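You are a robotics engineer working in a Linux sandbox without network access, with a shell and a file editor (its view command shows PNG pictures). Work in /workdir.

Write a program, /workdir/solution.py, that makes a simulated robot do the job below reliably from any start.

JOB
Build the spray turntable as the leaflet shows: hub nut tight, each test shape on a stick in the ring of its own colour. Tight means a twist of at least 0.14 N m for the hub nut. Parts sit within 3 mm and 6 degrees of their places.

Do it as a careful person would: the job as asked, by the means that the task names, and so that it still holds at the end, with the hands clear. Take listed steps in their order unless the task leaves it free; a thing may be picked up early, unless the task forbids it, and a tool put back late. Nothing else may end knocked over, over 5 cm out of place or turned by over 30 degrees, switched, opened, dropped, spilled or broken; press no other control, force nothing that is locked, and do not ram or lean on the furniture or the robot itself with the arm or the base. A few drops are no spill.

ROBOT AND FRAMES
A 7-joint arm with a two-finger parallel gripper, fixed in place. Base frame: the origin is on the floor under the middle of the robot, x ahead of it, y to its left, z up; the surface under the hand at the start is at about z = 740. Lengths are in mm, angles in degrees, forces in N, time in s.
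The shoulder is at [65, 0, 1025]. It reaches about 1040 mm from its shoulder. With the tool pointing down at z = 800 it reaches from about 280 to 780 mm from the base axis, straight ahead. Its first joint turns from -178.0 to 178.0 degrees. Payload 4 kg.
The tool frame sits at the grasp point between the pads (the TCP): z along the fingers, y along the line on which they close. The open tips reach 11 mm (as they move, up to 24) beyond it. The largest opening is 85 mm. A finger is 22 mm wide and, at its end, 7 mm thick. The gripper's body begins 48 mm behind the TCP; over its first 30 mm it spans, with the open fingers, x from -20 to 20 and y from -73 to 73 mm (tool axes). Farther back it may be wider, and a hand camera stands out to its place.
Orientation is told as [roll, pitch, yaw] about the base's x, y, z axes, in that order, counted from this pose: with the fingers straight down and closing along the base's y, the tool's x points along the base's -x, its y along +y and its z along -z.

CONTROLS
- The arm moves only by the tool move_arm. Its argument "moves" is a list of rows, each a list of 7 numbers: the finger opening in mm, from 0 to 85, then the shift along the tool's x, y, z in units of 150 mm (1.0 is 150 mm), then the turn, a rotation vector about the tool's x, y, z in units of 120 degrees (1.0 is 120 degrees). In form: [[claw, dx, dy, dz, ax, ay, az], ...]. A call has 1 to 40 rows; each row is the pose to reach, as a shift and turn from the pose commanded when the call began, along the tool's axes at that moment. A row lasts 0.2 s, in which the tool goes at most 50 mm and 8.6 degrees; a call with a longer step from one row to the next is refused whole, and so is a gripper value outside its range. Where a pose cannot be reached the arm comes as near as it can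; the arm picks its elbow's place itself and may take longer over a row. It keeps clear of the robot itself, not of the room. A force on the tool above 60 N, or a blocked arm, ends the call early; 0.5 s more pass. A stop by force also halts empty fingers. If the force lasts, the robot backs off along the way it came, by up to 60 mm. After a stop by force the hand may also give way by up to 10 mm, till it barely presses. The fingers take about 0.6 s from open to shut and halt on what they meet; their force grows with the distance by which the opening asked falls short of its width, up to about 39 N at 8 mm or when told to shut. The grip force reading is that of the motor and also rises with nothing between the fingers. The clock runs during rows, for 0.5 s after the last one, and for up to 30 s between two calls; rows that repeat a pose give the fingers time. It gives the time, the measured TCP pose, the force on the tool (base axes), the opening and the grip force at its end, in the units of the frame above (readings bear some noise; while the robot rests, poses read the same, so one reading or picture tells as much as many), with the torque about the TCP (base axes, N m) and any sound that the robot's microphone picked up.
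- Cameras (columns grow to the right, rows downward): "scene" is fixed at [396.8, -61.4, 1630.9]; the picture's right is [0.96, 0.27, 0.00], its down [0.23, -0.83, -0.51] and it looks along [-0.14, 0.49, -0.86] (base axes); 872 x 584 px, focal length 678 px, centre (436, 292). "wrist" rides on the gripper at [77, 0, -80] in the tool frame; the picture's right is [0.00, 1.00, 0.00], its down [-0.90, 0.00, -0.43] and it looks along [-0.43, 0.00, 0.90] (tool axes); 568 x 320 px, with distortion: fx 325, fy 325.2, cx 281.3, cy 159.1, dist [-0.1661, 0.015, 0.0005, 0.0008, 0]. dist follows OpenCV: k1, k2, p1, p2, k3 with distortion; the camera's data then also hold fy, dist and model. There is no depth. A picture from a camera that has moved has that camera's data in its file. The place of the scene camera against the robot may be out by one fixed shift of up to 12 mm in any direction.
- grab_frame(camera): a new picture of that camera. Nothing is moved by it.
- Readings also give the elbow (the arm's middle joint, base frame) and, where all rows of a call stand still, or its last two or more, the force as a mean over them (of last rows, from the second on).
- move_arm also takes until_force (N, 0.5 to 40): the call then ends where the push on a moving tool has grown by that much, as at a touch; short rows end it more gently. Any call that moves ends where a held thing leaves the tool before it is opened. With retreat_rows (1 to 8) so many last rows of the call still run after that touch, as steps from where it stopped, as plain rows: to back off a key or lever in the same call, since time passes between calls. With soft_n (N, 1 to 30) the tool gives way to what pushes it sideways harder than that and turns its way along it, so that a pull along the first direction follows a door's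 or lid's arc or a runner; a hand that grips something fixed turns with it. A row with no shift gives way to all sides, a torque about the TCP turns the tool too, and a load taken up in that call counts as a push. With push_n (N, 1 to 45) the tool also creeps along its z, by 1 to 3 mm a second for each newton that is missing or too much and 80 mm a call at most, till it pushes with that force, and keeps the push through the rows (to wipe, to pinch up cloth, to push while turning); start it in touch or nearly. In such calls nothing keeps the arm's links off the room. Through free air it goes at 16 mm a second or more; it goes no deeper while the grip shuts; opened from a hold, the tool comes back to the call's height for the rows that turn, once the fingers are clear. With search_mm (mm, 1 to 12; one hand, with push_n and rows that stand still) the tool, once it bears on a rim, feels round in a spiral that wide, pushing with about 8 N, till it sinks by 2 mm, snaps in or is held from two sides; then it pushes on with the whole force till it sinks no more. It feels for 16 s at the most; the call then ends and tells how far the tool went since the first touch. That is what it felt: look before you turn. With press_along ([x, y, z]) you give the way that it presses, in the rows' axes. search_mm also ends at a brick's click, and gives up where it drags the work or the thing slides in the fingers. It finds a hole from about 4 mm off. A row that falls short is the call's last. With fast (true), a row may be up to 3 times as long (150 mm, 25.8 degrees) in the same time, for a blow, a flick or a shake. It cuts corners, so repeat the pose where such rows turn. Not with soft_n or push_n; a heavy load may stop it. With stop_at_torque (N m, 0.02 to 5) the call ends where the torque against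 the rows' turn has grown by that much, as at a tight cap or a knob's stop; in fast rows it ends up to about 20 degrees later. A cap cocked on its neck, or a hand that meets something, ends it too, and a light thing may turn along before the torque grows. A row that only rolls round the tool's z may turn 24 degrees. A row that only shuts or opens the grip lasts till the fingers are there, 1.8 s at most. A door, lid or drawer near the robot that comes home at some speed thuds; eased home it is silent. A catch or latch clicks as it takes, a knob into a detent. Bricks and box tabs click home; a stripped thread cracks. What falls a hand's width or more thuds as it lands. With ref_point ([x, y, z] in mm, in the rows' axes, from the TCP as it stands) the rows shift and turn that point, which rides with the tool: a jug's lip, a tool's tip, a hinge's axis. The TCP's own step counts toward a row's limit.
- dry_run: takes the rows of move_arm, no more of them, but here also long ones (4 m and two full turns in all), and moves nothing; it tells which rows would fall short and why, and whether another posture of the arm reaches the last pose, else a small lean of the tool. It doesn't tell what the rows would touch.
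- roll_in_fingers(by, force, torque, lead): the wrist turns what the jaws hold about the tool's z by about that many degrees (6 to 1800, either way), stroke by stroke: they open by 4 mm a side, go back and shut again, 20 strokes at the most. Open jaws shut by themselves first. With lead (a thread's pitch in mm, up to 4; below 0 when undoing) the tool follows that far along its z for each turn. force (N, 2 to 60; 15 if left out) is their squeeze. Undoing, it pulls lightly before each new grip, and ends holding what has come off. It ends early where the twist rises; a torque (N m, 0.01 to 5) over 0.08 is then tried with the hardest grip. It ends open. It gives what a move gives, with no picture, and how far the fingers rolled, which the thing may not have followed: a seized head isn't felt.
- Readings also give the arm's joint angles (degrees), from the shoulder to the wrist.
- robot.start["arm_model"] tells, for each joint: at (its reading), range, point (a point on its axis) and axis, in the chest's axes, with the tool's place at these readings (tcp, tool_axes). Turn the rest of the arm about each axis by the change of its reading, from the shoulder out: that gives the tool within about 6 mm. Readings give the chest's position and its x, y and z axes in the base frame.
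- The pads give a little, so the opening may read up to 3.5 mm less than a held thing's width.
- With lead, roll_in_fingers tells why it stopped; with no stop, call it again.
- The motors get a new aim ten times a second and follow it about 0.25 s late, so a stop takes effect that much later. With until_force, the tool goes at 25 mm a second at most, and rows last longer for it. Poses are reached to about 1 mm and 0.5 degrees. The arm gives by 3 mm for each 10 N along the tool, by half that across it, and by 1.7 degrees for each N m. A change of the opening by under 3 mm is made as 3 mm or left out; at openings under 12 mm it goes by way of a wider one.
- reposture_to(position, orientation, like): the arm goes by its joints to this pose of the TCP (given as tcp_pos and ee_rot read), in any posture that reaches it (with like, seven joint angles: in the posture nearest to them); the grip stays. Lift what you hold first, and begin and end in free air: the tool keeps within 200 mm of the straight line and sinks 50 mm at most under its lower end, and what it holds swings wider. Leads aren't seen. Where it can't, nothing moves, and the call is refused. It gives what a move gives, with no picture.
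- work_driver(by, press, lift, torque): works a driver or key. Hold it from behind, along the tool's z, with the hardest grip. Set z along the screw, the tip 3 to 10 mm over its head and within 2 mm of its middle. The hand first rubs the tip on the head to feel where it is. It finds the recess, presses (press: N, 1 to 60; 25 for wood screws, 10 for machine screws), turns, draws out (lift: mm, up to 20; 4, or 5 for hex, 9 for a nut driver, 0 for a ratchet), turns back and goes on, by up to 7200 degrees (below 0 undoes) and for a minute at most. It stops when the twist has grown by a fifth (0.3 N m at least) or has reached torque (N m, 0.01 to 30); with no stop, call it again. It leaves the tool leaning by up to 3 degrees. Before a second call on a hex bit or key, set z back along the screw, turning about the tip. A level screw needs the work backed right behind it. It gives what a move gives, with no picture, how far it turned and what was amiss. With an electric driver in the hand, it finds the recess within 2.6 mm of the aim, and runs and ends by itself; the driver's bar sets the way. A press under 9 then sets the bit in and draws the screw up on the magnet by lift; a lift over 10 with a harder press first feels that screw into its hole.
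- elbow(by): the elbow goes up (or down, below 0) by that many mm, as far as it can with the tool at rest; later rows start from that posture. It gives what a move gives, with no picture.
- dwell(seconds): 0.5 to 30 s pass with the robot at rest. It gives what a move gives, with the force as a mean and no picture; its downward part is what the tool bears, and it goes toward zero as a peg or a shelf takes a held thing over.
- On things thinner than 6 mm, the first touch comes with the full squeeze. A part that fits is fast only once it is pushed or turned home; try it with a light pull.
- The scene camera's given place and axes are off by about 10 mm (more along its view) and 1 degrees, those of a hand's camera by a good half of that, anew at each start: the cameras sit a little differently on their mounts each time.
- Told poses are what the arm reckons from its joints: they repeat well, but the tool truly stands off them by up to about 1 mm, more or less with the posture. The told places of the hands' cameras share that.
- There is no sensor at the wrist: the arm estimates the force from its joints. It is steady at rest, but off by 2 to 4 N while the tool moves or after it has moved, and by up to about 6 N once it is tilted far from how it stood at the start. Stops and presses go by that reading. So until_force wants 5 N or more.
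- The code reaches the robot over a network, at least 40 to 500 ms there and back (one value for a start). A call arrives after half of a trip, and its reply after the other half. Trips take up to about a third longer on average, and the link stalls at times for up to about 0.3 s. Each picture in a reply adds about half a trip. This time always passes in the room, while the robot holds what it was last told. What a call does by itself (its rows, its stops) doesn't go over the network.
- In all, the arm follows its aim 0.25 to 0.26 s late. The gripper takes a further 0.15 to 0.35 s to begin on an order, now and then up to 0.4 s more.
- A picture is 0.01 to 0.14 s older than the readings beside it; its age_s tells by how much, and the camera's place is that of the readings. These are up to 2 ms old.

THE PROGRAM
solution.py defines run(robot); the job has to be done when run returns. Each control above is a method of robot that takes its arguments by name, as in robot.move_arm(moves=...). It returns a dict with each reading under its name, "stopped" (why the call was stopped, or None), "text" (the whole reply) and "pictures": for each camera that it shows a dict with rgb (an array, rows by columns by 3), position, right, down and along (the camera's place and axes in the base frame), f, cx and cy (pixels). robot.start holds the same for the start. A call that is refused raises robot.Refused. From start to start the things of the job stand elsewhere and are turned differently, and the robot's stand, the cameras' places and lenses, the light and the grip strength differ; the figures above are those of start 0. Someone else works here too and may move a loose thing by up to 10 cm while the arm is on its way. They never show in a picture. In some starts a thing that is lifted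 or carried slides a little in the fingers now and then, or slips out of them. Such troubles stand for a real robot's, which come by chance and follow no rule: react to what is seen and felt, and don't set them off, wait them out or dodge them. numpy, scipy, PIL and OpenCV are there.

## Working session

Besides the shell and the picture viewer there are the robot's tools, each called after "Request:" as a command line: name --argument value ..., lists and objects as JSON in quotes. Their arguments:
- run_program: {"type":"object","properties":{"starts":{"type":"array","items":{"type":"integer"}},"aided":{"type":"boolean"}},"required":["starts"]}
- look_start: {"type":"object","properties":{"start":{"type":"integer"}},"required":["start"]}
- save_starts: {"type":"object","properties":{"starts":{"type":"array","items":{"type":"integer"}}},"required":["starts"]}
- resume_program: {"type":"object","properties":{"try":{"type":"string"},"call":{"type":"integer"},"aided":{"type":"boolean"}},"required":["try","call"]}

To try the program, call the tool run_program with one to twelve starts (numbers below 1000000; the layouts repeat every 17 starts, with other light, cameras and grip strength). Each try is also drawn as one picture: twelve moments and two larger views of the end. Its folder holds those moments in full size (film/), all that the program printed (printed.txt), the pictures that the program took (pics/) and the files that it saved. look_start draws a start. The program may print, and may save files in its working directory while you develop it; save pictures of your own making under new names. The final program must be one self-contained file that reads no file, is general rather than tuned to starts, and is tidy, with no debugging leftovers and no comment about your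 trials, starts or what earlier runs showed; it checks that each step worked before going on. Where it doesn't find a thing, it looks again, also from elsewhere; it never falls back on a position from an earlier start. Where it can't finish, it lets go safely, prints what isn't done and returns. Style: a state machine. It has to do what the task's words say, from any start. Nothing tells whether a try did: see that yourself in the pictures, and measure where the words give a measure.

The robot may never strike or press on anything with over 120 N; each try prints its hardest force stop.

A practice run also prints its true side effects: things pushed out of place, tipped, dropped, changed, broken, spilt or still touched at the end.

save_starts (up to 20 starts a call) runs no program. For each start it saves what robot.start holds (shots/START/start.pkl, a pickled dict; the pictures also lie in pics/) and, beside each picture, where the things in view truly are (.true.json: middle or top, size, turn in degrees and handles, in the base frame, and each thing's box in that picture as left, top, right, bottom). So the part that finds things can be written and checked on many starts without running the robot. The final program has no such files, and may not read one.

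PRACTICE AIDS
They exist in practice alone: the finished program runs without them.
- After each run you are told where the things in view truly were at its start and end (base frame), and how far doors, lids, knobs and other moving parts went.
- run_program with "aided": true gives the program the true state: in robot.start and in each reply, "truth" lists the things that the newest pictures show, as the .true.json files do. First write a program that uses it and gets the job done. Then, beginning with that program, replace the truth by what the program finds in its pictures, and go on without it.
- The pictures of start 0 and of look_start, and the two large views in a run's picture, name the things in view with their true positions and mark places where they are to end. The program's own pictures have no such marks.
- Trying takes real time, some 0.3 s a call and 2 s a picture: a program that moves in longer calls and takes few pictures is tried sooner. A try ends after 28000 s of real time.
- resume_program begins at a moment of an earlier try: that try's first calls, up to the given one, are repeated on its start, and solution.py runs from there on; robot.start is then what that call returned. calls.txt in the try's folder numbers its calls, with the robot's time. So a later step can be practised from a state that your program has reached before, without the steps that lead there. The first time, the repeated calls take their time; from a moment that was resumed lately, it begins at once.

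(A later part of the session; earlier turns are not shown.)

```bash
cd /workdir && cat src/a_base.py src/b_view.py src/c_parts.py
```

```text
"""Builds the spray turntable.

The scene camera finds the board, the wrist camera is calibrated on the foot, and every part is then
measured by fitting its outline to close views. Lengths are in mm, angles in degrees, poses 4 x 4.
"""
from dataclasses import dataclass, field
from functools import lru_cache, partial
from itertools import chain, islice, product

import cv2
import numpy as np
from scipy.interpolate import PchipInterpolator
from scipy.ndimage import binary_opening, gaussian_filter1d, map_coordinates
from scipy.optimize import least_squares
from scipy.spatial.transform import Rotation

X, Y, Z = np.eye(3)
DOWN = np.diag([-1.0, 1.0, -1.0, 1.0])
TABLE = 740.0


class Trouble(Exception):
    """A step did not work."""


def require(condition, complaint):
    if not condition:
        raise Trouble(complaint)


# ---------------------------------------------------------------- geometry

def shift(p):
    T = np.eye(4)
    T[:3, 3] = p
    return T


def turn(vector):
    T = np.eye(4)
    T[:3, :3] = cv2.Rodrigues(np.radians(np.asarray(vector, float)))[0]
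    return T


def turn_of(T):
    return Rotation.from_matrix(T[:3, :3]).as_rotvec(degrees=True)


def inv(T):
    return np.linalg.inv(T)


def put(T, points):
    return points @ T[:3, :3].T + T[:3, 3]


def spot(T):
    return T[:3, 3]


def moved_to(T, p):
    return shift(p - spot(T)) @ T


def turn_about(point, vector):
    return shift(point) @ turn(vector) @ shift(-point)


def flat(v):
    return v * (1, 1, 0)


def norm(v):
    return np.linalg.norm(v, axis=-1)


def unit(v):
    return v / np.maximum(norm(v), 1e-9)[..., None]


def wrap(angle):
    return (angle + 180) % 360 - 180


def bearing_of(v):
    return np.degrees(np.arctan2(v[1], v[0]))


def angle_between(a, b):
    return np.degrees(np.arccos(np.clip(unit(a) @ unit(b), -1, 1)))


def swing(a, b):
    """The least turn that takes direction a to direction b."""
    return turn(unit(np.cross(a, b)) * angle_between(a, b))


def tilt_of(T):
    return angle_between(T[:3, 2], Z)


def pairwise(items):
    return zip(items, items[1:])


def circle(radius, z=0.0, count=72):
    a = np.arange(count) * 2 * np.pi / count
    return np.c_[radius * np.cos(a), radius * np.sin(a), np.full(count, z)]


def box(low, high, pitch=np.inf):
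    """Points on the faces of a box."""
    axes = [np.linspace(a, b, max(1, int(np.ceil((b - a) / pitch))) + 1) for a, b in zip(low, high)]
    points = np.stack(np.meshgrid(*axes), -1).reshape(-1, 3)
    return points[(np.isclose(points, low) | np.isclose(points, high)).any(1)]


# ---------------------------------------------------------------- the arm

SHOULDER = np.array([60.0, 0.0, 1024.8])
UPPER_ARM, FOREARM, WRIST_TO_TCP = 420.75, 314.3, 309.5


def wrist_of(tool):
    return spot(tool) - WRIST_TO_TCP * tool[:3, 2]


def reachable(tool):
    """Whether the arm takes this pose with its elbow up and ahead, clear of its own mast and with every joint off its ends."""
    w = wrist_of(tool) - SHOULDER
    bend = (w @ w - UPPER_ARM ** 2 - FOREARM ** 2) / (2 * UPPER_ARM * FOREARM)
    if not (-0.7 < bend < 0.98 and -90 < bearing_of(w) < 110):
        return False
    bend = np.arccos(bend)
    pitch = angle_between(w, Z) - bearing_of((UPPER_ARM + FOREARM * np.cos(bend), FOREARM * np.sin(bend)))
    M = (turn(bearing_of(w) * Z) @ turn((pitch + np.degrees(bend)) * Y)).T @ tool
    twist, fold, roll = bearing_of(M[:2, 2]), angle_between(M[:3, 2], Z), bearing_of([M[2, 0], -M[2, 1]])
    return pitch > 6 and abs(twist) < 100 and 14 < fold < 112 and abs(roll) < 160


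def lean_and_yaw(tool):
    """The tool's attitude as a lean from straight down and a yaw within half a turn of the wrist's middle."""
    lean = swing(-Z, tool[:3, 2])
    middle = bearing_of(wrist_of(tool) - SHOULDER) - 180
    return turn_of(lean), middle + wrap(bearing_of((lean.T @ tool @ DOWN)[:2, 0]) - middle)


def between(start, end, step=35.0, straight=True):
    """Poses from start to end; the TCP goes straight, or else the wrist does, which keeps it within reach."""
    (lean0, yaw0), (lean1, yaw1) = lean_and_yaw(start), lean_and_yaw(end)
    lever = 0.0 if straight else WRIST_TO_TCP
    p0, p1 = (spot(T) - lever * T[:3, 2] for T in (start, end))
    length = norm(p1 - p0) + lever * np.radians(norm(lean1 - lean0))
    count = int(np.ceil(max(1, length / step, (norm(lean1 - lean0) + abs(yaw1 - yaw0)) / 7)))
    poses = []
    for k in np.arange(1, count + 1) / count:
        T = turn(lean0 + k * (lean1 - lean0)) @ turn((yaw0 + k * (yaw1 - yaw0)) * Z) @ DOWN
        poses.append(shift(p0 + k * (p1 - p0) + lever * T[:3, 2]) @ T)
    return poses


def tip_reach(opening):
    """How far the fingertips stand out beyond the TCP."""
    return np.sqrt(57.15 ** 2 - (opening / 2 - 5.3) ** 2) - 32.4


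def finger_boxes(opening):
    tip, inner = tip_reach(opening), opening / 2
    parts = [(11, inner, inner + 7.5, tip - 8, tip), (11, inner, inner + 14, tip - 38, tip - 8),
             (20, inner, inner + 31, tip - 62, tip - 38), (20, 12, max(inner + 31, 65), -95, tip - 62)]
    return [((-x, min(s * a, s * b), low), (x, max(s * a, s * b), high)) for x, a, b, low, high in parts for s in (-1, 1)]


HAND_BODY = np.vstack([box((62, -17, -118), (100, 17, -75), 8), box((35, -50, -175), (80, 50, -135), 12),
                       box((-58, -18, -125), (-38, 18, -75), 8), box((-24, -40, -90), (24, 40, -48), 8)]
                      + [circle(42 if z > -140 else 50, z, 28) for z in range(-90, -370, -20)])


@lru_cache(maxsize=64)
def hand_points(*openings):
    fingers = [box(low, high, 4 if high[2] > -10 else 8) for opening in openings for low, high in finger_boxes(opening)]
    return np.vstack([HAND_BODY] + fingers)


class Arm:
    """Moves the tool along lists of poses. Rows count from the commanded pose, which a Kalman filter keeps track of."""

    def __init__(self, robot):
        self.robot = robot
        self.opening = 85.0
        self.take(robot.start)
        self.restart()

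    def take(self, reply):
        self.reply = reply
        self.width = reply["width"]
        self.tool = shift(reply["tcp_pos"])
        self.tool[:3, :3] = Rotation.from_euler("xyz", reply["ee_rot"], degrees=True).as_matrix()
        self.tool = self.tool @ DOWN

    def restart(self):
        self.aim = self.tool.copy()
        self.doubt = np.diag([1.0] * 3 + [0.3] * 3) ** 2

    def correct(self, travel):
        spread = np.eye(6)
        spread[:3, 3:] = np.radians(np.cross(np.eye(3), travel)).T
        self.doubt = spread @ self.doubt @ spread.T + np.diag([0.05] * 3 + [0.01] * 3) ** 2
        gain = self.doubt @ np.linalg.inv(self.doubt + np.diag([0.5] * 3 + [0.2] * 3) ** 2)
        change = gain @ np.r_[spot(self.tool) - spot(self.aim), turn_of(self.tool @ self.aim.T)]
        self.doubt -= gain @ self.doubt
        self.aim = moved_to(turn(change[3:]) @ self.aim, spot(self.aim) + change[:3])

    def follow(self, poses, free=True, **options):
        """Returns whether the last pose was reached. With free, nothing is expected to push the tool off its aim."""
        poses = list(poses) + [poses[-1]]
        while poses:
            steps = [inv(self.aim) @ T for T in poses[:40]]
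            steps = steps[:next((k for k, T in enumerate(steps) if norm(turn_of(T)) > 150), 40)]
            rows = [[float(v) for v in (self.opening, *spot(T) / 150, *turn_of(T) / 120)] for T in steps]
            self.take(self.robot.move_arm(moves=rows, **options))
            end, poses = poses[len(steps) - 1], poses[len(steps):]
            travel = spot(end) - spot(self.aim)
            if self.reply["stopped"] and "until_force" in options and norm(turn_of(steps[-1])) < 3:
                along = unit(travel)
                self.aim = shift(along * (along @ (spot(self.tool) - spot(self.aim)))) @ self.aim
                self.doubt[:3, :3] += np.outer(along, along)
                return False
            if self.reply["stopped"] or "out of reach" in self.reply["text"]:
                dev_log('  STOP', self.reply['stopped'], [l for l in self.reply['text'].split('\n') if 'reach' in l or 'joint angles' in l], 'to', spot(end), lean_and_yaw(end))  #DEV
                self.restart()
                return False
            self.aim = end
            if free and norm(travel) > 8:
                self.correct(travel)
        return True

    def line(self, end, step=35.0, **options):
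        return self.follow(between(self.aim, end, step), **options)

    def feel(self, end, step=5.0, force=9.0):
        """A straight move that ends at a touch, which counts only when felt twice at one place. Returns the way left."""
        left = np.inf
        while not self.line(end, step, free=False, until_force=force):
            before, left = left, norm(spot(end) - spot(self.aim))
            if before - left < 0.8:
                return left
            step = min(step, 1.5)
        return 0.0

    def grip(self, opening):
        self.opening = float(np.clip(opening, 0, 85))
        self.follow([self.aim] * 4, free=False)
        return self.width


# ---------------------------------------------------------------- pictures

WRIST_CAMERA = np.array([[0, -0.9027, -0.4303, 77], [1, 0, 0, 0], [0, -0.4303, 0.9027, -80], [0, 0, 0, 1.0]])
BOARD_COLOUR = np.array([152.0, 132.0, 105.0])
CELL = 1.5


@dataclass
class Camera:
    """What has been learnt about a camera: its error on the mount and the gains that make its colours standard."""
    name: str
    error: np.ndarray = field(default_factory=lambda: np.zeros(6))
    gains: np.ndarray = field(default_factory=lambda: np.ones(3))


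class View:
    """One picture with the geometry of its camera."""

    def __init__(self, camera, picture, tool, width):
        self.camera, self.raw, self.width = camera, picture["rgb"], width
        self.matrix = np.array([[picture["f"], 0, picture["cx"]], [0, picture.get("fy", picture["f"]), picture["cy"]], [0, 0, 1]])
        self.distortion = np.array(picture.get("dist", np.zeros(5)), float)
        self.told = shift(picture["position"])
        self.told[:3, :3] = Rotation.from_matrix(np.array([picture[k] for k in ("right", "down", "along")]).T).as_matrix()
        self.tool = tool
        if camera.name == "wrist":
            self.tool = moved_to(self.told @ inv(WRIST_CAMERA), spot(tool))
            self.told = self.tool @ WRIST_CAMERA
        self.refresh()

    def aim(self, error):
        self.pose = self.told @ shift(error[:3]) @ turn(error[3:])

    def refresh(self):
        self.aim(self.camera.error)
        self.rgb = (self.raw * self.camera.gains).astype(np.float32)
        self.smooth = cv2.GaussianBlur(self.rgb, (0, 0), 0.7)
        self.hide([])

    def hide(self, solids):
        """Leaves the fingers and these convex solids out of what the picture shows."""
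        if self.camera.name == "wrist":
            solids = solids + [put(self.tool, np.clip(box(*ends, 20), (-99, -99, -60), 99)) for ends in finger_boxes(self.width)]
        self.clear = np.ones(self.raw.shape[:2], np.uint8)
        for solid in solids:
            if ((solid - spot(self.pose)) @ self.pose[:3, 2]).min() > 0:
                cv2.fillConvexPoly(self.clear, cv2.convexHull(np.int32(self.pixels(solid))), 0)
        self.clear = cv2.erode(self.clear, np.ones((5, 5)))

    def pixels(self, points):
        q = (points - spot(self.pose)) @ self.pose[:3, :3]
        q = q[..., :2] / np.maximum(q[..., 2:], 1e-3)
        q = q / np.maximum(norm(q) / 1.45, 1)[..., None]
        x, y, rr = q[..., 0], q[..., 1], (q * q).sum(-1)
        k1, k2, p1, p2, k3 = self.distortion
        gain = 1 + rr * (k1 + rr * (k2 + rr * k3))
        q = np.stack([x * gain + 2 * p1 * x * y + p2 * (rr + 2 * x * x), y * gain + 2 * p2 * x * y + p1 * (rr + 2 * y * y)], -1)
        return q * np.diag(self.matrix)[:2] + self.matrix[:2, 2]

    def shows(self, pixels):
        return map_coordinates(self.clear, [pixels[..., 1], pixels[..., 0]], order=0) > 0

    def sample(self, points):
        """The colours where a grid of points appears, and which of the points are in sight."""
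        pixels = self.pixels(points).astype(np.float32)
        return (cv2.remap(self.rgb, pixels, None, cv2.INTER_LINEAR, borderMode=cv2.BORDER_REPLICATE),
                cv2.remap(self.clear, pixels, None, cv2.INTER_NEAREST) > 0)

    def plan(self, z):
        """The picture as a map of the level z: its points, their colours, and how steeply each is seen."""
        distance = (self.pose[2, 3] - z) / -self.pose[2, 2]
        half = np.full(2, min(1.1 * distance, 450))
        points = level_grid(shift(put(self.pose, distance * Z)), -half, half, z, CELL)
        rgb, seen = self.sample(points)
        return points, rgb, seen * unit(spot(self.pose) - points)[..., 2]


def level_grid(frame, low, high, z, cell):
    """A level grid of points over a rectangle in the frame's x and y."""
    u, v = np.meshgrid(np.arange(low[0], high[0], cell), np.arange(low[1], high[1], cell))
    points = put(frame, np.dstack([u, v, 0 * u]))
    points[..., 2] = z
    return points


def smear(image, kernel):
    return cv2.filter2D(np.float32(image), -1, np.float32(kernel), borderType=cv2.BORDER_CONSTANT)


def offsets(reach, cell):
    """The offsets of a kernel's cells from its middle, as complex numbers."""
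    steps = np.arange(-int(reach / cell), int(reach / cell) + 1) * cell
    return steps + 1j * steps[:, None]


def ring_mean(image, inner, outer, cell=CELL):
    radius = np.abs(offsets(outer, cell))
    kernel = (radius >= inner) & (radius <= outer)
    return smear(image, kernel / kernel.sum())


def roundness(rgb, radius):
    """The share of a circle about each cell that lies on edges which run along it."""
    slope = (cv2.Sobel(rgb, -1, 1, 0) + 1j * cv2.Sobel(rgb, -1, 0, 1)) / 8
    edges = (slope ** 2).sum(-1)
    edges /= np.abs(edges) + 40
    at = offsets(radius + 5, CELL)
    kernel = np.exp(-((np.abs(at) - radius) / 1.8) ** 2 + 2j * np.angle(at))
    return np.maximum(smear(edges.real, kernel.real) + smear(edges.imag, kernel.imag), 0) / np.abs(kernel).sum()


def best_turn(score, angles):
    """For each cell, the best of the scores at these angles, and that angle."""
    scores = np.array([score(a) for a in angles], np.float32)
    return scores.max(0), np.array(angles)[scores.argmax(0)]


def patch_cue(mask, patch, reach, angles):
    """How well the mask fills a patch and leaves its border empty, and which way the patch then lies."""
    def score(a):
        at = offsets(reach, CELL) * np.exp(-1j * np.radians(a))
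        inside = patch(at.real, at.imag, 0)
        border = patch(at.real, at.imag, 10) & ~inside
        return smear(mask, inside / inside.sum() - border / border.sum())

    return best_turn(score, angles)


def ramp(value, zero, one):
    return np.clip((value - zero) / (one - zero), 0, 1)


def warmth(rgb):
    return np.log((rgb[..., 0] + 4) / (rgb[..., 2] + 4))


def vividness(rgb):
    return np.ptp(rgb, axis=-1) / (rgb.max(-1) + 20)


def brown(rgb):
    share = (rgb[..., 1] - rgb[..., 2]) / np.maximum(rgb[..., 0] - rgb[..., 2], 1)
    return ramp(warmth(rgb), 0.15, 0.3) * ramp(warmth(rgb), 1.0, 0.8) * ramp(share, 0.05, 0.2) * ramp(share, 1.3, 1.1)


def grey(rgb):
    return ramp(vividness(rgb), 0.22, 0.14)


def painted(rgb, colour):
    """How surely each pixel has one of the four paints."""
    hue, spread, least = {"green": (135, 25, 0.25), "blue": (225, 18, 0.25), "red": (357, 12, 0.4), "yellow": (49, 8, 0.36)}[colour]
    off = np.abs(wrap(cv2.cvtColor(rgb, cv2.COLOR_RGB2HSV)[..., 0] - hue))
    return ramp(off, 1.5 * spread, spread) * ramp(vividness(rgb), least - 0.05, least + 0.05)


# ---------------------------------------------------------------- the parts

def lathe(*profile):
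    return np.vstack([circle(radius, z) for radius, z in profile])


def shape_solids():
    """A test shape as convex slices and its boss; the nose points along x and the origin is under the boss."""
    knots = [-34, -33, -30, -26, -20, -13, -8, -4, 0, 5, 12, 20, 26, 30, 33, 34]
    width = PchipInterpolator(knots, [0, 4.1, 10.3, 13.5, 16.1, 17, 16.7, 16.3, 16.2, 16.4, 17, 16.1, 13.5, 10.2, 4, 0])
    height = PchipInterpolator(knots, [0, 4.8, 10.6, 13, 15.9, 19.8, 22, 22.1, 20.7, 17.9, 14.2, 11.9, 9.9, 8, 2.5, 0])
    a = np.pi / 2 * (1 - np.cos(np.linspace(0, np.pi, 25)))
    across, up = np.sign(np.cos(a)) * np.abs(np.cos(a)) ** 0.61, np.abs(np.sin(a)) ** 0.61
    stations = -34 * np.cos(np.linspace(0, np.pi, 45))
    return [np.vstack([np.c_[x + 0 * a, width(x) * across, 12 + height(x) * up] for x in stations if low < x < high])
            for low, high in ((-35, 3), (-1, 13), (9, 35))] + [lathe((7, 0), (7.7, 0.7), (7.7, 12.5))]


def dark(rgb):
    return -rgb.mean(-1)


def plain(rgb):
    return rgb


HUES = {
    "green": lambda rgb: rgb[..., 1] - rgb[..., 0],
    "blue": lambda rgb: rgb[..., 2] - rgb[..., 0],
    "red": lambda rgb: rgb[..., 0] - rgb[..., 1],
    "yellow": lambda rgb: np.minimum(rgb[..., 0], 1.15 * rgb[..., 1]) - rgb[..., 2],
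}
RINGS = {colour: put(turn(a * Z), 62 * X + 14 * Z) for colour, a in zip(HUES, (45, 135, 225, 315))}


def block(half_length, half_width):
    return lambda x, y, grown: (np.abs(x) < half_length + grown) & (np.abs(y) < half_width + 0.7 * grown)


def bearing_cue(rgb):
    light = rgb.mean(-1)
    hole = ramp(ring_mean(light, 0, 5) / (ring_mean(light, 9, 18) + 1), 1.0, 0.8)
    return roundness(rgb, 20.8) * ring_mean(grey(rgb), 9, 18) * hole, 0


def washer_cue(rgb):
    brass = np.maximum(ramp(warmth(rgb), 0.55, 0.8), ramp(rgb[..., 1], 200, 220) * ramp(warmth(rgb), 0.05, 0.15))
    return roundness(rgb, 15.8) * ring_mean(brass, 7, 13) * ramp(roundness(rgb, 4.5), 0.1, 0.3), 0


def nut_cue(rgb):
    black = grey(rgb) * ramp(rgb.mean(-1), 125, 95)
    on_its_side, angle = patch_cue(black, block(8, 15), 27, range(0, 180, 20))
    return np.maximum(roundness(rgb, 16.3) * ring_mean(black, 0, 13), 0.3 * on_its_side), angle


def platter_cue(rgb):
    rings = {colour: ring_mean(painted(rgb, colour), 8, 17) for colour in RINGS}

    def score(a):
        steps = {colour: np.int32(np.round(put(turn(a * Z), at)[1::-1] / CELL)) for colour, at in RINGS.items()}
        return ramp(sum(np.roll(rings[colour], -steps[colour], (0, 1)) for colour in RINGS), 1.5, 4)

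    return best_turn(score, range(0, 360, 5))


def shape_cue(rgb, colour):
    def oval(x, y, grown):
        return np.abs(x / (33 + grown)) ** 3 + np.abs(y / (16 + grown)) ** 3 < 1

    return patch_cue(painted(rgb, colour), oval, 46, range(0, 180, 15))


def stick_cue(rgb):
    return patch_cue(ramp(HUES["yellow"](rgb), 52, 75) * brown(rgb), block(30, 5), 42, range(0, 180, 10))


@dataclass
class Grip:
    """A way to hold a part: the pads shut to its width along one of the axes, with their centre on the point hold,
    and must cover a share of the contact points. It serves for seating up to a tilt from the part's own axis.
    The hand keeps the clearance above what is under it."""
    width: float
    hold: np.ndarray
    contact: np.ndarray
    share: float
    axes: list
    seating_tilt: float = -1.0
    penalty: float = 0.0
    clearance: float = 1.0


def round_grip(width, hold, low, high, share, seating_tilt=55, **more):
    return Grip(width, hold * Z, np.linspace(low * Z, high * Z, 21), share, circle(1, count=24), seating_tilt, **more)


@dataclass(eq=False)
class Kind:
    """A kind of part: convex solids, the channel in which their outline stands out above the height sharp_from,
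    flat marks with channels of their own, the cue that finds it, its grips and the rolls and pitches in which it rests.
    Seated, it reaches entry mm over or into its carrier."""
    solids: list
    channel: callable = None
    marks: list = field(default_factory=list)
    sharp_from: float = -np.inf
    cue: callable = None
    grips: list = field(default_factory=list)
    rests: tuple = ((0, 0),)
    entry: float = 0.0
    round: bool = True

    def __post_init__(self):
        self.points = np.vstack(self.solids)
        self.middle = (self.points.min(0) + self.points.max(0)) / 2
        self.radius = norm(self.points[:, :2]).max()
        self.bulk = np.vstack([self.points[::3] * (k, k, 1) for k in np.linspace(1, 0, int(self.radius / 15) + 2)])


FOOT = Kind([lathe((70, 0), (70, 10))], HUES["blue"], sharp_from=9.9)
SPINDLE = [lathe((50, 0), (50, 14)), lathe((28, 0), (28, 17)), lathe((6, 0), (6, 80))]
BEARING = Kind([lathe((21, 0), (21, 12))], marks=[(circle(20.8, 11.3), plain)], cue=bearing_cue,
               grips=[round_grip(41.6, 9.5, 1, 11, 0.5)], entry=63)
PLATTER = Kind([lathe((90, 0), (90, 14)), lathe((20, 14), (20, 36))], cue=platter_cue,
               marks=[(circle(18.7) + RINGS[colour], hue) for colour, hue in HUES.items()],
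               grips=[round_grip(39.5, 24, 15, 35, 0.6)], entry=51)
PLATTER_TOP = np.vstack([circle(radius, 14, int(2.4 * radius)) for radius in np.arange(89, 15, -2.5)])
WASHER = Kind([lathe((16, 0), (16, 3))], marks=[(circle(15.75, 2.3), plain)], cue=washer_cue,
              grips=[round_grip(31, 7, 0.3, 2.5, 1.0, 15), round_grip(31, 7, 0.3, 2.5, 0.7, 15, penalty=30, clearance=-0.4)], entry=14)
NUT = Kind([lathe((15.6, 0), (15.85, 12), (15.1, 13.9), (11, 17))], dark, cue=nut_cue,
           grips=[round_grip(31.7, 11, 2, 13, 0.5, 0.1)], rests=((0, 0), (180, 0), (0, 90)), entry=11)
STICK = Kind([lathe((6, 0), (6, 60), (4.8, 61.7)), lathe((2.7, 61.7), (2.7, 78.2))], plain, sharp_from=20, cue=stick_cue,
             marks=[(circle(3, 61.7), plain), (circle(2.4, 78.2), plain)], rests=((0, 90),), entry=12,
             grips=[round_grip(12, 45, 30, 60, 0.25), Grip(78.2, 39.1 * Z, np.array([0 * Z, 78.2 * Z]), 1.0, [Z, -Z], penalty=40)])
SHAPE_GRIPS = [Grip(34, 13.5 * Z, np.linspace(13 * Z - 9 * X, 13 * Z + 9 * X, 21), 0.9, [Y, -Y], 27),
               Grip(68, 14 * Z, put(shift(13 * Z) @ turn(90 * Y), circle(3)), 1.0, [X, -X])]
SHAPE_RESTS = ((0, 0), (0, -24), (53, 0), (-53, 0), (110, 5), (-110, 5), (165, 20), (-165, 20))
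SHAPE_MASS_CENTRE = np.array([-2.0, 0.0, 19.5])
SHAPES = {colour: Kind(shape_solids(), hue, cue=partial(shape_cue, colour=colour), grips=SHAPE_GRIPS,
                       rests=SHAPE_RESTS, entry=12, round=False) for colour, hue in HUES.items()}

BOARD_HALF = np.array([420.0, 175.0])
BOARD_TOP = TABLE + 6
BOARD_RIM = np.vstack([np.linspace(a, b, 20, endpoint=False) for a, b in pairwise(
    np.array([(1, 1, 0), (-1, 1, 0), (-1, -1, 0), (1, -1, 0), (1, 1, 0)]) * (*BOARD_HALF, 0))])
BOARD = Kind([np.vstack([BOARD_RIM, BOARD_RIM - 6 * Z])], marks=[(BOARD_RIM, lambda rgb: rgb[..., 0] - rgb[..., 2])])
RACK_HOLES = [shift((u, 90, 0)) for u in (187, 242, 297, 352)]
FIXTURES = ([box((170, 75, 0), (370, 105, 14)), box((-242, -125, 0), (-228, -111, 8))]
            + [lathe((3, 0), (3, 14)) + (u, v, 0) for u in (207.5, 335) for v in (-8, -92)])
```

```bash
cd /workdir && cat src/d_fit.py src/e_world.py src/f_find.py
```

```text
# ---------------------------------------------------------------- fitting outlines

def loop_samples(view, T, loop, spacing):
    """Points along a closed loop on a part, with their pixels and outward normals."""
    loop = np.vstack([loop, loop[:1]])
    along = np.r_[0, np.cumsum(norm(np.diff(view.pixels(put(T, loop)), axis=0)))]
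    count = int(np.clip(along[-1] / spacing, 12, 240))
    points = np.c_[tuple(np.interp((np.arange(count) + 0.5) * along[-1] / count, along, values) for values in loop.T)]
    pixels = view.pixels(put(T, points))
    normals = unit(np.roll(pixels, -1, 0) - np.roll(pixels, 1, 0))[:, ::-1] * (1, -1)
    return points, pixels, normals * np.sign(((pixels - pixels.mean(0)) * normals).sum())


def within(hull, pixels):
    sides = unit(np.roll(hull, -1, 0) - hull)[:, ::-1] * (1, -1)
    sides *= np.sign(((hull - hull.mean(0)) * sides).sum())
    return (pixels @ sides.T - (hull * sides).sum(1)).max(1) < -0.15


def outline(view, T, kind, spacing):
    """For each channel, the points, pixels and normals of the part's outlines that are in sight."""
    rims = [solid[cv2.convexHull(np.float32(view.pixels(put(T, solid))), returnPoints=False)[:, 0]] for solid in kind.solids]
    loops = [(rim, kind.channel, [other for other in rims if other is not rim]) for rim in rims if kind.channel]
    if (spot(view.pose) - spot(T)) @ T[:3, 2] > 0:
        loops += [(mark, channel, [rim for rim in rims[1:] if rim[:, 2].max() > mark[0, 2]]) for mark, channel in kind.marks]
    for loop, channel, covers in loops:
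        points, pixels, normals = loop_samples(view, T, loop, spacing)
        keep = view.shows(pixels + 3 * normals) & view.shows(pixels - 3 * normals)
        keep &= (points[:, 2] >= kind.sharp_from) | (T[2, 2] < 0.7)
        for cover in covers:
            keep &= ~within(view.pixels(put(T, cover)), pixels)
        if keep.any():
            yield channel, points[keep], pixels[keep], normals[keep]


def find_edges(view, channel, pixels, normals, reach):
    """How far out along each normal the channel falls most steeply, and by how much per pixel."""
    steps = np.arange(-reach - 2, reach + 2.01, 0.25)
    grid = np.float32(pixels[:, None] + normals[:, None] * steps[:, None])
    profile = channel(cv2.remap(view.smooth, grid, None, cv2.INTER_LINEAR, borderMode=cv2.BORDER_REPLICATE))
    fall = -4 * gaussian_filter1d(profile, 2.4, axis=1, order=1, mode="nearest")
    fall = norm(fall) / 1.7 if fall.ndim == 3 else fall
    peaks = (fall > np.roll(fall, 1, 1)) & (fall >= np.roll(fall, -1, 1)) & (np.abs(steps) <= reach)
    best = np.clip((peaks * fall * np.exp(-(steps / reach) ** 2)).argmax(1), 1, len(steps) - 2)
    rows = np.arange(len(best))
    before, top, after = fall[rows, best - 1], fall[rows, best], fall[rows, best + 1]
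    offset = steps[best] + 0.125 * np.clip((before - after) / np.minimum(before - 2 * top + after, -1e-6), -1, 1)
    return offset, top * peaks[rows, best]


class Match:
    """The edges that one view shows near a part's outline."""

    def __init__(self, view, T, kind, reach, spacing=3.0):
        rows = [np.zeros((0, 8))]
        for channel, points, pixels, normals in outline(view, T, kind, spacing):
            offset, strength = find_edges(view, channel, pixels, normals, reach)
            rows.append(np.c_[points, pixels + offset[:, None] * normals, normals, ramp(strength, 1.5, 6)])
        self.view = view
        self.points, self.edges, self.normals, weights = np.split(np.vstack(rows), (3, 5, 7), axis=1)
        self.weights = weights[:, 0]

    def gaps(self, T):
        return ((self.edges - self.view.pixels(put(T, self.points))) * self.normals).sum(1)


def agreement(kind, views, T):
    """The share of the outline that lies on edges of the pictures."""
    matches = [Match(view, T, kind, 3.0) for view in views]
    hits = np.concatenate([m.weights * np.exp(-(m.gaps(T) / 1.5) ** 2) for m in matches])
    return hits.sum() / max(len(hits), 20)


def nudged(T, change, centre):
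    return shift(centre + change[:3]) @ turn(change[3:]) @ shift(-centre) @ T


def fit(kind, views, T, freedom, reaches=(8, 5, 3, 2, 2), axes=np.eye(3)):
    """Moves a part onto its outlines. The freedom is how far it may be off in shifts along and turns about the axes."""
    basis = (np.kron(np.eye(2), axes) * freedom)[:, np.array(freedom) > 0]
    start, centre, x = T, put(T, kind.middle), np.zeros(basis.shape[1])
    for reach in reaches:
        matches = [Match(view, T, kind, reach, max(3.0, 0.7 * reach)) for view in views]
        strength = np.concatenate([m.weights for m in matches])

        def gaps(x):
            T = nudged(start, basis @ x, centre)
            return np.concatenate([m.gaps(T) for m in matches])

        slopes = np.array([gaps(x + 1e-3 * step) - gaps(x - 1e-3 * step) for step in np.eye(len(x))]).T / 2e-3
        for scale in (reach, reach / 2, reach / 4):
            error = gaps(x)
            weighted = slopes.T * strength / (1 + (error / scale) ** 2) / (reach / 2) ** 2
            x = x - np.linalg.solve(weighted @ slopes + np.eye(len(x)), weighted @ error + x)
        T = nudged(start, basis @ x, centre)
    return T


def best_fit(kind, views, starts, freedom):
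    """The pose that agrees best with the views, from several first guesses."""
    def score(T):
        return -agreement(kind, views, T)

    rough = sorted((fit(kind, views, T, freedom, (8, 5, 3)) for T in starts), key=score)
    return min((fit(kind, views, T, freedom, (4, 3, 2, 2)) for T in rough[:4]), key=score)


def calibrate(views, foot):
    """Finds the wrist camera's error on its mount together with the foot's place."""
    doubt = np.array([6, 6, 6, 0.7, 0.7, 0.7, 30, 30, 0.3, 0.3])
    seen = [fit(FOOT, [view], foot, (30, 30, 15, 0, 0, 0), (25, 18, 12, 8, 4, 2)) for view in views]
    matches = [Match(view, T, FOOT, 2.0) for view, T in zip(views, seen)]

    def misfit(x):
        for view in views:
            view.aim(x[:6])
        return np.concatenate([m.weights * (m.gaps(shift(x[6:9]) @ foot) - x[9]) for m in matches])

    x = np.zeros(10)
    for scale in (5.0, 0.5, 0.5):
        x = least_squares(lambda x: np.r_[misfit(x) / 3, 0.3 * x / doubt], x, loss="soft_l1", f_scale=scale).x
        misfit(x)
        matches = [Match(view, shift(x[6:9]) @ foot, FOOT, 2.5) for view in views]
    views[0].camera.error = x[:6]
    return shift(x[6:9]) @ foot


# ---------------------------------------------------------------- room to move

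class Relief:
    """The height of everything round a centre, from convex solids and single points, grown sideways by a margin."""
    SIZE = 1100

    def __init__(self, centre, solids, points=np.zeros((0, 3)), margin=0.0):
        self.corner = centre[:2] - self.SIZE * CELL / 2
        heights = np.full((self.SIZE, self.SIZE), TABLE, np.float32)
        heights[self.cells(points)] = points[:, 2]
        heights = cv2.dilate(heights, np.ones((3, 3)))
        drawn = np.full_like(heights, TABLE)
        for solid in sorted(solids, key=lambda s: s[:, 2].max()):
            hull = cv2.convexHull(np.int32(np.round(16 * (solid[:, :2] - self.corner) / CELL)))
            cv2.fillConvexPoly(drawn, hull, float(solid[:, 2].max()), shift=4)
        self.heights = cv2.dilate(np.maximum(heights, drawn), np.uint8(np.abs(offsets(margin, CELL)) <= margin))

    def cells(self, points):
        return tuple(np.clip(np.round((points[:, :2] - self.corner) / CELL).astype(int), 0, self.SIZE - 1).T[::-1])

    def under(self, points):
        return self.heights[self.cells(points)]

    def gap(self, points):
        """The least height of the points above what is under them."""
        return (points[:, 2] - self.under(points)).min()


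def view_pose(target, direction, distance, yaw):
    """The tool pose that puts the wrist camera at a distance and direction from a target, looking at it."""
    T = turn(yaw * Z) @ DOWN
    T = swing((T @ WRIST_CAMERA)[:3, 2], -direction) @ T
    return shift(target + distance * direction - spot(T @ WRIST_CAMERA)) @ T


def heading(azimuth, lean):
    return (turn(azimuth * Z) @ turn(lean * Y))[:3, 2]


def raised(tool, z):
    """The pose lifted to a height, and drawn toward the robot as far as its reach demands."""
    tool = shift(max(0.0, z - tool[2, 3]) * Z) @ tool
    w = wrist_of(tool) - SHOULDER
    excess = norm(w[:2]) - np.sqrt(max(728.0 ** 2 - w[2] ** 2, 0))
    return shift(-max(excess, 0) * unit(flat(w))) @ tool


def route(start, end, points, tight, wide):
    """Poses that lead from start to end within reach: clear of the tight relief near the ends, else well above the wide one."""
    def clear(T):
        near = min(norm((spot(T) - spot(stop))[:2]) for stop in (start, end)) < 40
        return wide.gap(put(T, points)) > 15 or (near and tight.gap(put(T, points)) > least)

    def free(*stops):
        return all((reachable(T) or norm(wrist_of(T) - wrist_of(start)) < leeway) and clear(T)
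                   for leg in pairwise(stops) for T in between(*leg, 15, straight=False))

    def above(stop):
        return [stop] + [raised(stop, z) for z in (830, 870, 900, 930, 980, 1060) if z > stop[2, 3] and free(stop, raised(stop, z))]

    least = min(4.0, *(tight.gap(put(T, points)) - 0.5 for T in (start, end)))
    leeway = 0 if reachable(start) else 100
    outward = unit(flat(spot(start) + spot(end)) - 2 * flat(SHOULDER))
    home = shift(flat(SHOULDER) + 430 * outward + 1030 * Z) @ turn((bearing_of(outward) - 180) * Z) @ DOWN
    pairs = sorted(product(above(start), above(end)), key=lambda pair: pair[0][2, 3] + pair[1][2, 3])
    for via, (up, down) in product(([], [home]), pairs):
        if free(up, *via, down):
            return [T for leg in pairwise([start, up, *via, down, end]) for T in between(*leg, straight=False) + [leg[1]]]
    return None


# ---------------------------------------------------------------- choosing a grasp

STANDOFF = 45.0
PLAY = 12.0
YAWS = [turn(yaw * Z) for yaw in range(0, 360, 15)]


@dataclass
class Plan:
    """How a part is to be held (its pose in the tool's frame) and where it is to go."""
    grip: Grip
    held: np.ndarray
    goal: np.ndarray


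def backed(tool, distance=STANDOFF):
    return tool @ shift(-distance * Z)


def strain(tool):
    """How awkward a pose is: its lean, and a little for its yaw away from the wrist's middle."""
    lean, yaw = lean_and_yaw(tool)
    return norm(lean) + 0.05 * abs(wrap(yaw - bearing_of(wrist_of(tool) - SHOULDER) + 180))


def covered(grip, held):
    x, _, z = put(held, grip.contact).T
    tip = tip_reach(grip.width)
    return np.mean((np.abs(x) < 10.5) & (z < tip - 0.3) & (z > tip - 35)) >= grip.share


def pinches(kind, pose):
    """Level grips on a part as it lies, between extreme points that face each other well enough not to slip."""
    for axis in circle(1) @ pose[:3, :3]:
        ends = kind.points[np.argsort(kind.points @ axis)[[0, -1]]]
        skew = angle_between(ends[1] - ends[0], axis)
        if skew < 22:
            yield Grip((ends[1] - ends[0]) @ axis, ends.mean(0), ends, 1.0, [axis], penalty=30 + 3 * skew)


def grasps(kind, pose, seating, failed):
    """The grips and tool poses that could take a part, the easiest first and those like the failed ones last."""
    if kind.round and tilt_of(pose) > 3:
        pose = pose @ turn((bearing_of(pose[2, :2])) * Z)
    found = []
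    for grip in kind.grips + ([] if seating or kind.round else list(pinches(kind, pose))):
        for axis, tilt in product(grip.axes, range(-180, 180, 5)):
            side = turn((bearing_of(axis) - 90) * Z) @ turn((90 - angle_between(axis, Z)) * X)
            tool = pose @ shift(grip.hold) @ side @ turn(tilt * Y) @ DOWN
            if (not seating or abs(tilt) <= grip.seating_tilt) and tool[2, 2] < -0.3 and abs(tool[2, 1]) < 0.45:
                depth = max(8, put(inv(tool) @ pose, grip.contact)[:, 2].max() + 4 if grip.penalty else 0)
                tool = tool @ shift((depth - tip_reach(grip.width)) * Z)
                likeness = sum(np.exp(-(norm(turn_of(inv(tool) @ T)) / 25) ** 2) for T in failed)
                found.append((strain(tool) + 0.5 * abs(tilt) * seating + grip.penalty + 30 * likeness, grip, tool))
    return [(grip, tool) for _, grip, tool in sorted(found, key=lambda f: f[0])]


def plan_move(kind, pose, choices, goals, rise, here, there):
    """A plan that takes a part with one of the grasps to one of the goals, clear of the reliefs here and there, or None."""
    def lifted(tool, points, relief):
        return shift(max(0.0, grip.clearance - relief.gap(put(tool, points))) * Z) @ tool

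    def workable(tool, points, relief, lift):
        poses = [tool, backed(tool, 15), backed(tool, 30), backed(tool), shift(lift * Z) @ tool]
        return all(reachable(T) for T in poses) and all(relief.gap(put(T, points)) > grip.clearance - 0.5 for T in poses)

    for grip, tool in choices:
        if not reachable(tool):
            continue
        points = hand_points(grip.width, min(grip.width + PLAY, 85))
        tool = lifted(tool, points, here)
        first = inv(tool) @ pose
        if not (covered(grip, first) and workable(tool, points, here, 25)):
            continue
        for goal in sorted((goal for goal in goals if reachable(goal @ inv(first))), key=lambda goal: strain(goal @ inv(first))):
            held = inv(lifted(goal @ inv(first), points, there)) @ goal
            if (covered(grip, held) and workable(goal @ inv(held), points, there, rise)
                    and workable(pose @ inv(held), points, here, 25)):
                return Plan(grip, held, goal)
    return None


# ---------------------------------------------------------------- finding things

def find_foot(view):
    """Where the dark foot stands on the brown board, or None."""
    cell = 5
    points = level_grid(np.eye(4), (-900, -900), (1300, 1300), BOARD_TOP + 6, cell)
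    rgb, seen = view.sample(points)
    wood, light = brown(rgb) * seen, rgb.mean(-1)
    around = ring_mean(wood, 82, 125, cell)
    surround = ring_mean(wood * light, 82, 125, cell) / (around + 1e-3)
    darker = ramp(ring_mean(light, 15, 60, cell) / (surround + 1), 0.9, 0.7)
    score = around * darker * ring_mean(seen * (1 - wood), 15, 60, cell) * (norm(points[..., :2]) < 950)
    if score.max() < 0.45:
        return None
    return points.reshape(-1, 3)[score.argmax()] - 6 * Z


def board_frame(views, foot):
    """The frame of the board that lies under the foot, with x to the right and y away from the robot."""
    def cover(frame):
        samples = [view.sample(level_grid(frame, -BOARD_HALF, BOARD_HALF, BOARD_TOP, 12)) for view in views]
        return sum(np.sum(seen * (brown(rgb) - 0.2)) for rgb, seen in samples)

    return max((shift(foot) @ turn((bearing_of(foot) - 90 + a) * Z) @ shift(-10 * Y) for a in range(-75, 76)), key=cover)


def learn_colours(view, board):
    rgb, seen = view.sample(level_grid(board, (-300, -160), (300, 150), BOARD_TOP, 6))
    wood = rgb[seen & (brown(rgb) > 0.5)]
    if len(wood) > 100:
        view.camera.gains = view.camera.gains * BOARD_COLOUR / np.median(wood, 0)


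def sightings(cue, views, z, count, least=0.1):
    """The likeliest places at the level z by a cue, each turned the way that the thing seems to lie."""
    found = []
    for view in views:
        points, rgb, steep = view.plan(z)
        score, angle = cue(rgb)
        score, angle = np.float32(score * steep), np.broadcast_to(angle, score.shape)
        peaks = (score == cv2.dilate(score, np.ones((21, 21)))) & (score > least)
        found += zip(score[peaks], points[peaks], angle[peaks])
    places = []
    for _, point, angle in sorted(found, key=lambda f: -f[0]):
        if len(places) < count and all(norm(point - spot(T)) > 20 for T in places):
            places.append(shift(point) @ turn(angle * Z))
    return places


def rested(kind, T, place, level):
    """The part in the attitude T with its middle over a place and its lowest point on a level."""
    T = shift(flat(place - put(T, kind.middle))) @ T
    return shift((level - put(T, kind.points)[:, 2].min()) * Z) @ T


def resting_poses(kind, place, level):
    attitudes = [turn(yaw * Z) @ turn(pitch * Y) @ turn(roll * X) for roll, pitch in kind.rests
                 for yaw in ((0,) if kind.round and not pitch else (0, 180))]
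    return [rested(kind, place @ T, spot(place), level) for T in attitudes]


def views_on(views, point, count=4):
    """The views that show a point most steeply."""
    showing = [view for view in views if view.shows(view.pixels(point[None]))[0]]
    return sorted(showing or views, key=lambda view: -unit(spot(view.pose) - point)[2])[:count]


def levelled(kind, T):
    """The pose stood upright and on the board, as far as that is all but the same."""
    upright = turn_about(put(T, kind.middle), turn_of(swing(T[:3, 2], Z))) @ T
    if norm(put(upright, kind.points) - put(T, kind.points)).max() > 1.1:
        return T
    return shift((BOARD_TOP - upright[2, 3]) * Z) @ upright if abs(BOARD_TOP - upright[2, 3]) < 2.2 else upright


def candidate(kind, views, starts):
    """How well the views bear out a part in or near one of these poses, and its pose there."""
    near = views_on(views, put(starts[0], kind.middle))
    T = best_fit(kind, near, starts, (8, 8, 8, 10, 10, 10))
    return agreement(kind, near, T) - 0.15 / len(near), T


def candidates(kind, views, level):
    """The same for the likeliest places on a level."""
    return [candidate(kind, views, resting_poses(kind, place, level)) for place in sightings(kind.cue, views, level + 12, 3)]


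def best_of(found):
    return max([(0.72, None)] + found, key=lambda f: f[0])[1]


def find_leaflet(views, board):
    """The frame of the leaflet's bottom edge behind the board, or None."""
    def bottom(x, y, grown):
        return (np.abs(x) < 210 + grown) & (y > -grown) & (y < 12)

    def cue(rgb):
        return patch_cue(np.log(np.clip(rgb.min(-1), 90, 220)), bottom, 222, bearing_of(board[:2, 0]) + np.arange(-12, 12.1, 1.5))

    places = sightings(cue, views_on(views, put(board, 210 * Y), 3), TABLE, 12, 0.15)
    return next((T for T in places if 180 < spot(inv(board) @ T)[1] < 400), None)


def leaflet_solids(frame, half_width):
    """A sheet that stands on the frame's x axis and leans back toward its y."""
    return [put(frame, box((-half_width, 0.57 * z, 0), (half_width, 0.57 * z + 200, z + 8))) for z in range(0, 270, 8)]


def find_clutter(views, board, known):
    """Points on top of whatever stands round the board: every place where no view shows the bare table."""
    points = level_grid(board, (-900, -185), (900, 900), TABLE + 3, 3)
    bare = Relief(spot(board), known, margin=14).under(points.reshape(-1, 3)).reshape(points.shape[:2]) > TABLE
    for view in views:
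        rgb, seen = view.sample(points)
        bare |= binary_opening(seen & (vividness(rgb) < 0.22) & (np.abs(rgb.mean(-1) - 125) < 55), np.ones((4, 4)))
    return points[binary_opening(~bare, np.ones((3, 3)))] + 75 * Z
```

```bash
cd /workdir && cat src/g_cell.py
```

```text
# ---------------------------------------------------------------- the workplace

@dataclass(eq=False)
class Part:
    name: str
    kind: Kind
    colour: str = None
    pose: np.ndarray = None
    moved: bool = False
    done: bool = False
    tries: int = 0
    failed: list = field(default_factory=list)

    def solids(self):
        return [] if self.pose is None else [put(self.pose, solid) for solid in self.kind.solids]

    def middle(self):
        return put(self.pose, self.kind.middle)

    def lowest(self):
        return put(self.pose, self.kind.points)[:, 2].min()


SEAT_HEIGHTS = {BEARING: 17.0, PLATTER: 29.0, WASHER: 66.5, NUT: 70.0}
HOLE_DEPTH, SHAPE_ON_STICK = 11.3, 66.6


class Workplace:
    """What is known of the things on the table, and the arm's ways of looking and moving among them."""

    def __init__(self, robot):
        self.robot, self.arm = robot, Arm(robot)
        self.scene, self.wrist = Camera("scene"), Camera("wrist")
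        self.foot = Part("foot", FOOT)
        self.bearing, self.platter = Part("thrust bearing", BEARING), Part("platter", PLATTER)
        self.washer, self.nut = Part("washer", WASHER), Part("hub nut", NUT)
        self.sticks = {colour: Part(f"stick for the {colour} ring", STICK, colour) for colour in RINGS}
        self.shapes = {colour: Part(f"{colour} shape", SHAPES[colour], colour) for colour in RINGS}
        self.parts = [self.bearing, self.platter, self.washer, self.nut, *self.sticks.values(), *self.shapes.values()]
        self.board = self.leaflet = self.clutter = None
        self.load = self.held = None

    def seat(self, part):
        """Where a part belongs, given where its carrier stands now."""
        if part.kind in SEAT_HEIGHTS:
            return shift(spot(self.foot.pose) + SEAT_HEIGHTS[part.kind] * Z)
        ring = RINGS[part.colour]
        hole = self.platter.pose @ shift(ring - HOLE_DEPTH * Z)
        return hole if part.kind is STICK else hole @ shift(SHAPE_ON_STICK * Z) @ turn((bearing_of(ring) + 90) * Z)

    def overhang(self, colour):
        """How far a shape's centre of mass stands beside the foot of its stick, as the platter is never quite level."""
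        return flat(put(self.seat(self.shapes[colour]), SHAPE_MASS_CENTRE) - spot(self.seat(self.sticks[colour])))

    def on_carrier(self, part):
        return self.platter.pose is not None and self.is_at(part, self.seat(part), 22, 25)

    def guesses(self, part):
        """Other poses that a part may have, near where it is thought to be."""
        if not self.on_carrier(part):
            place = shift(part.middle()) @ turn(bearing_of(part.pose[:2, 2 * part.kind.round]) * Z)
            return resting_poses(part.kind, place, TABLE + 3 if part.lowest() < BOARD_TOP + 15 else part.lowest())
        leans = circle(9, count=6) if part.colour else []
        return [self.seat(part)] + [turn_about(spot(self.seat(self.sticks[part.colour])), lean) @ self.seat(part) for lean in leans]

    def carrier(self):
        return self.platter if self.platter.done else self.foot

    def carry_along(self, before):
        """Lets the seated parts follow their carrier, which was in the pose before."""
        carrier = self.carrier()
        for part in self.parts:
            if part.done and part is not carrier:
                part.pose = carrier.pose @ inv(before) @ part.pose
        self.foot.pose = moved_to(self.foot.pose, flat(carrier.middle()) + self.foot.pose[2, 3] * Z)

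    def measure_carrier(self, views):
        before = self.carrier().pose
        seen = self.measure(self.carrier(), views, freedom=(4, 4, 1, 1, 1, 8) if self.platter.done else (5, 5, 0, 0, 0, 0))
        self.carry_along(before)
        return seen

    def is_at(self, part, pose, distance, angle):
        off = angle_between(part.pose[:3, 2], pose[:3, 2]) if part.kind.round else norm(turn_of(inv(pose) @ part.pose))
        return norm(part.middle() - put(pose, part.kind.middle)) < distance and off < angle

    def fixed_solids(self):
        leaflet = leaflet_solids(self.board @ shift((0, 185, -6)), 340) if self.leaflet is None else leaflet_solids(self.leaflet, 215)
        return [put(self.board, solid) for solid in BOARD.solids + FIXTURES] + leaflet

    def relief(self, margin, without=None, with_disc=False):
        """All that stands about but the load and one part. The platter's top is drawn with its slope."""
        solids = self.fixed_solids()
        if self.clutter is None:
            return Relief(spot(self.board), solids + [box((-2000, -2000, TABLE), (2000, 2000, TABLE + 88))], margin=margin)
        present = [part for part in self.parts if part not in (without, self.load) and part.pose is not None]
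        solids += [put(self.foot.pose, solid) for solid in FOOT.solids + SPINDLE]
        solids += [solid for part in present for solid in part.solids()[part is self.platter:]]
        tops = [put(self.platter.pose, PLATTER_TOP)] if with_disc or self.platter in present else []
        return Relief(spot(self.board), solids, np.vstack([self.clutter] + tops), margin)

    def moving_points(self):
        hand = hand_points(self.arm.width)
        return hand if self.load is None else np.vstack([hand, put(self.held, self.load.kind.bulk)])

    def go(self, choices, clearance=0.0):
        """Moves to the first of the poses that has a safe way to it, and returns it; None if there is none."""
        points, tight, wide = self.moving_points(), self.relief(3), self.relief(12)
        free = (pose for pose in choices if reachable(pose) and (not clearance or wide.gap(put(pose, points)) > clearance))
        for pose in islice(free, 12):
            way = route(self.arm.aim, pose, points, tight, wide)
            if way and self.arm.follow(way):
                return pose
            require(not (way and self.arm.reply["stopped"]), "the arm was stopped on its way")
        return None

    def snap(self, camera=None):
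        camera = camera or self.wrist
        reply = self.robot.grab_frame(camera=camera.name)
        view = View(camera, reply["pictures"][camera.name], self.arm.tool, self.arm.width)
        dev_view(view, reply)  #DEV
        return view

    def look_down(self, u, v, distance=390):
        """A view from high above a place on the board, or none if the arm cannot get there."""
        target, yaw = put(self.board, np.array([u, v, 0.0])), bearing_of(self.board[:2, 1]) - 180
        poses = (view_pose(target, heading(bearing_of(target - SHOULDER) + aside, -lean), distance, yaw)
                 for lean, aside in product(sorted(range(-36, 49, 6), key=abs), (0, 45, 90)))
        return [] if self.go(poses, 20) is None else [self.snap()]

    def look_round(self, target, distance=190, part=None):
        """Close views of a place, from directions as different as the arm's reach and a free sight of the part allow."""
        yaw = bearing_of(target - SHOULDER) - 180
        poses = [view_pose(target, heading(azimuth, lean), distance + more, yaw + turned) for more, azimuth, lean, turned
                 in product((0, 50), range(0, 360, 30), (20, 38), (0, 45, -45, 90, -90))]
        views, others = [], self.relief(0, part)
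        points = put(part.pose, part.kind.points[::23]) + 6 * Z if part else (target + 100 * Z)[None]

        def cost(tool):
            way = spot(tool @ WRIST_CAMERA) - target
            novelty = min([55] + [angle_between(way, spot(view.pose) - target) for view in views])
            rays = points + np.linspace(0.05, 0.6, 12)[:, None, None] * way
            hidden = np.mean([others.under(ray) > ray[:, 2] for ray in rays], 0) > 0
            return 0.5 * strain(tool) + 0.4 * norm(way) + 0.03 * norm(turn_of(inv(self.arm.aim) @ tool)) + 80 * hidden.mean() - novelty

        while len(views) < 3 and self.go(sorted(poses, key=cost), 12) is not None:
            views.append(self.snap())
        require(len(views) > 1, "the camera cannot get near")
        return views

    def mask(self, views, part, level=None):
        """Hides the other parts that may stand in front of this one."""
        level = max(part.lowest() + 1, part.middle()[2] - 10) if level is None else level
        solids = [solid for other in self.parts if other is not part for solid in other.solids() if solid[:, 2].mean() > level]
        for view in views:
            view.hide(solids)

    def measure(self, part, views, starts=(), freedom=(6, 6, 6, 10, 10, 10), least=0.5):
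        """Updates a part's pose if every view shows it near where it was, and tells whether they do."""
        self.mask(views, part)
        pose = best_fit(part.kind, views, [part.pose, *starts], freedom)
        scores = [agreement(part.kind, [view], pose) for view in views]
        dev_measure(self, part, views, pose, scores)  #DEV
        if min(scores) < least:
            return False
        part.pose = pose
        return True

    def free_spot(self, part):
        """A clear place on the board where the hand can work easily."""
        places = level_grid(self.board, 40 - BOARD_HALF, BOARD_HALF - 40, BOARD_TOP, 10).reshape(-1, 3)
        places = places[np.argsort(np.abs(norm((places - SHOULDER)[:, :2]) - 470) + 0.3 * norm(places - spot(self.foot.pose)))]
        for room in (50, 30, 12):
            clear = self.relief(part.kind.radius + room, part).under(places) < BOARD_TOP + 2
            if clear.any():
                return places[clear][0]
        raise Trouble("there is no room on the board")
```

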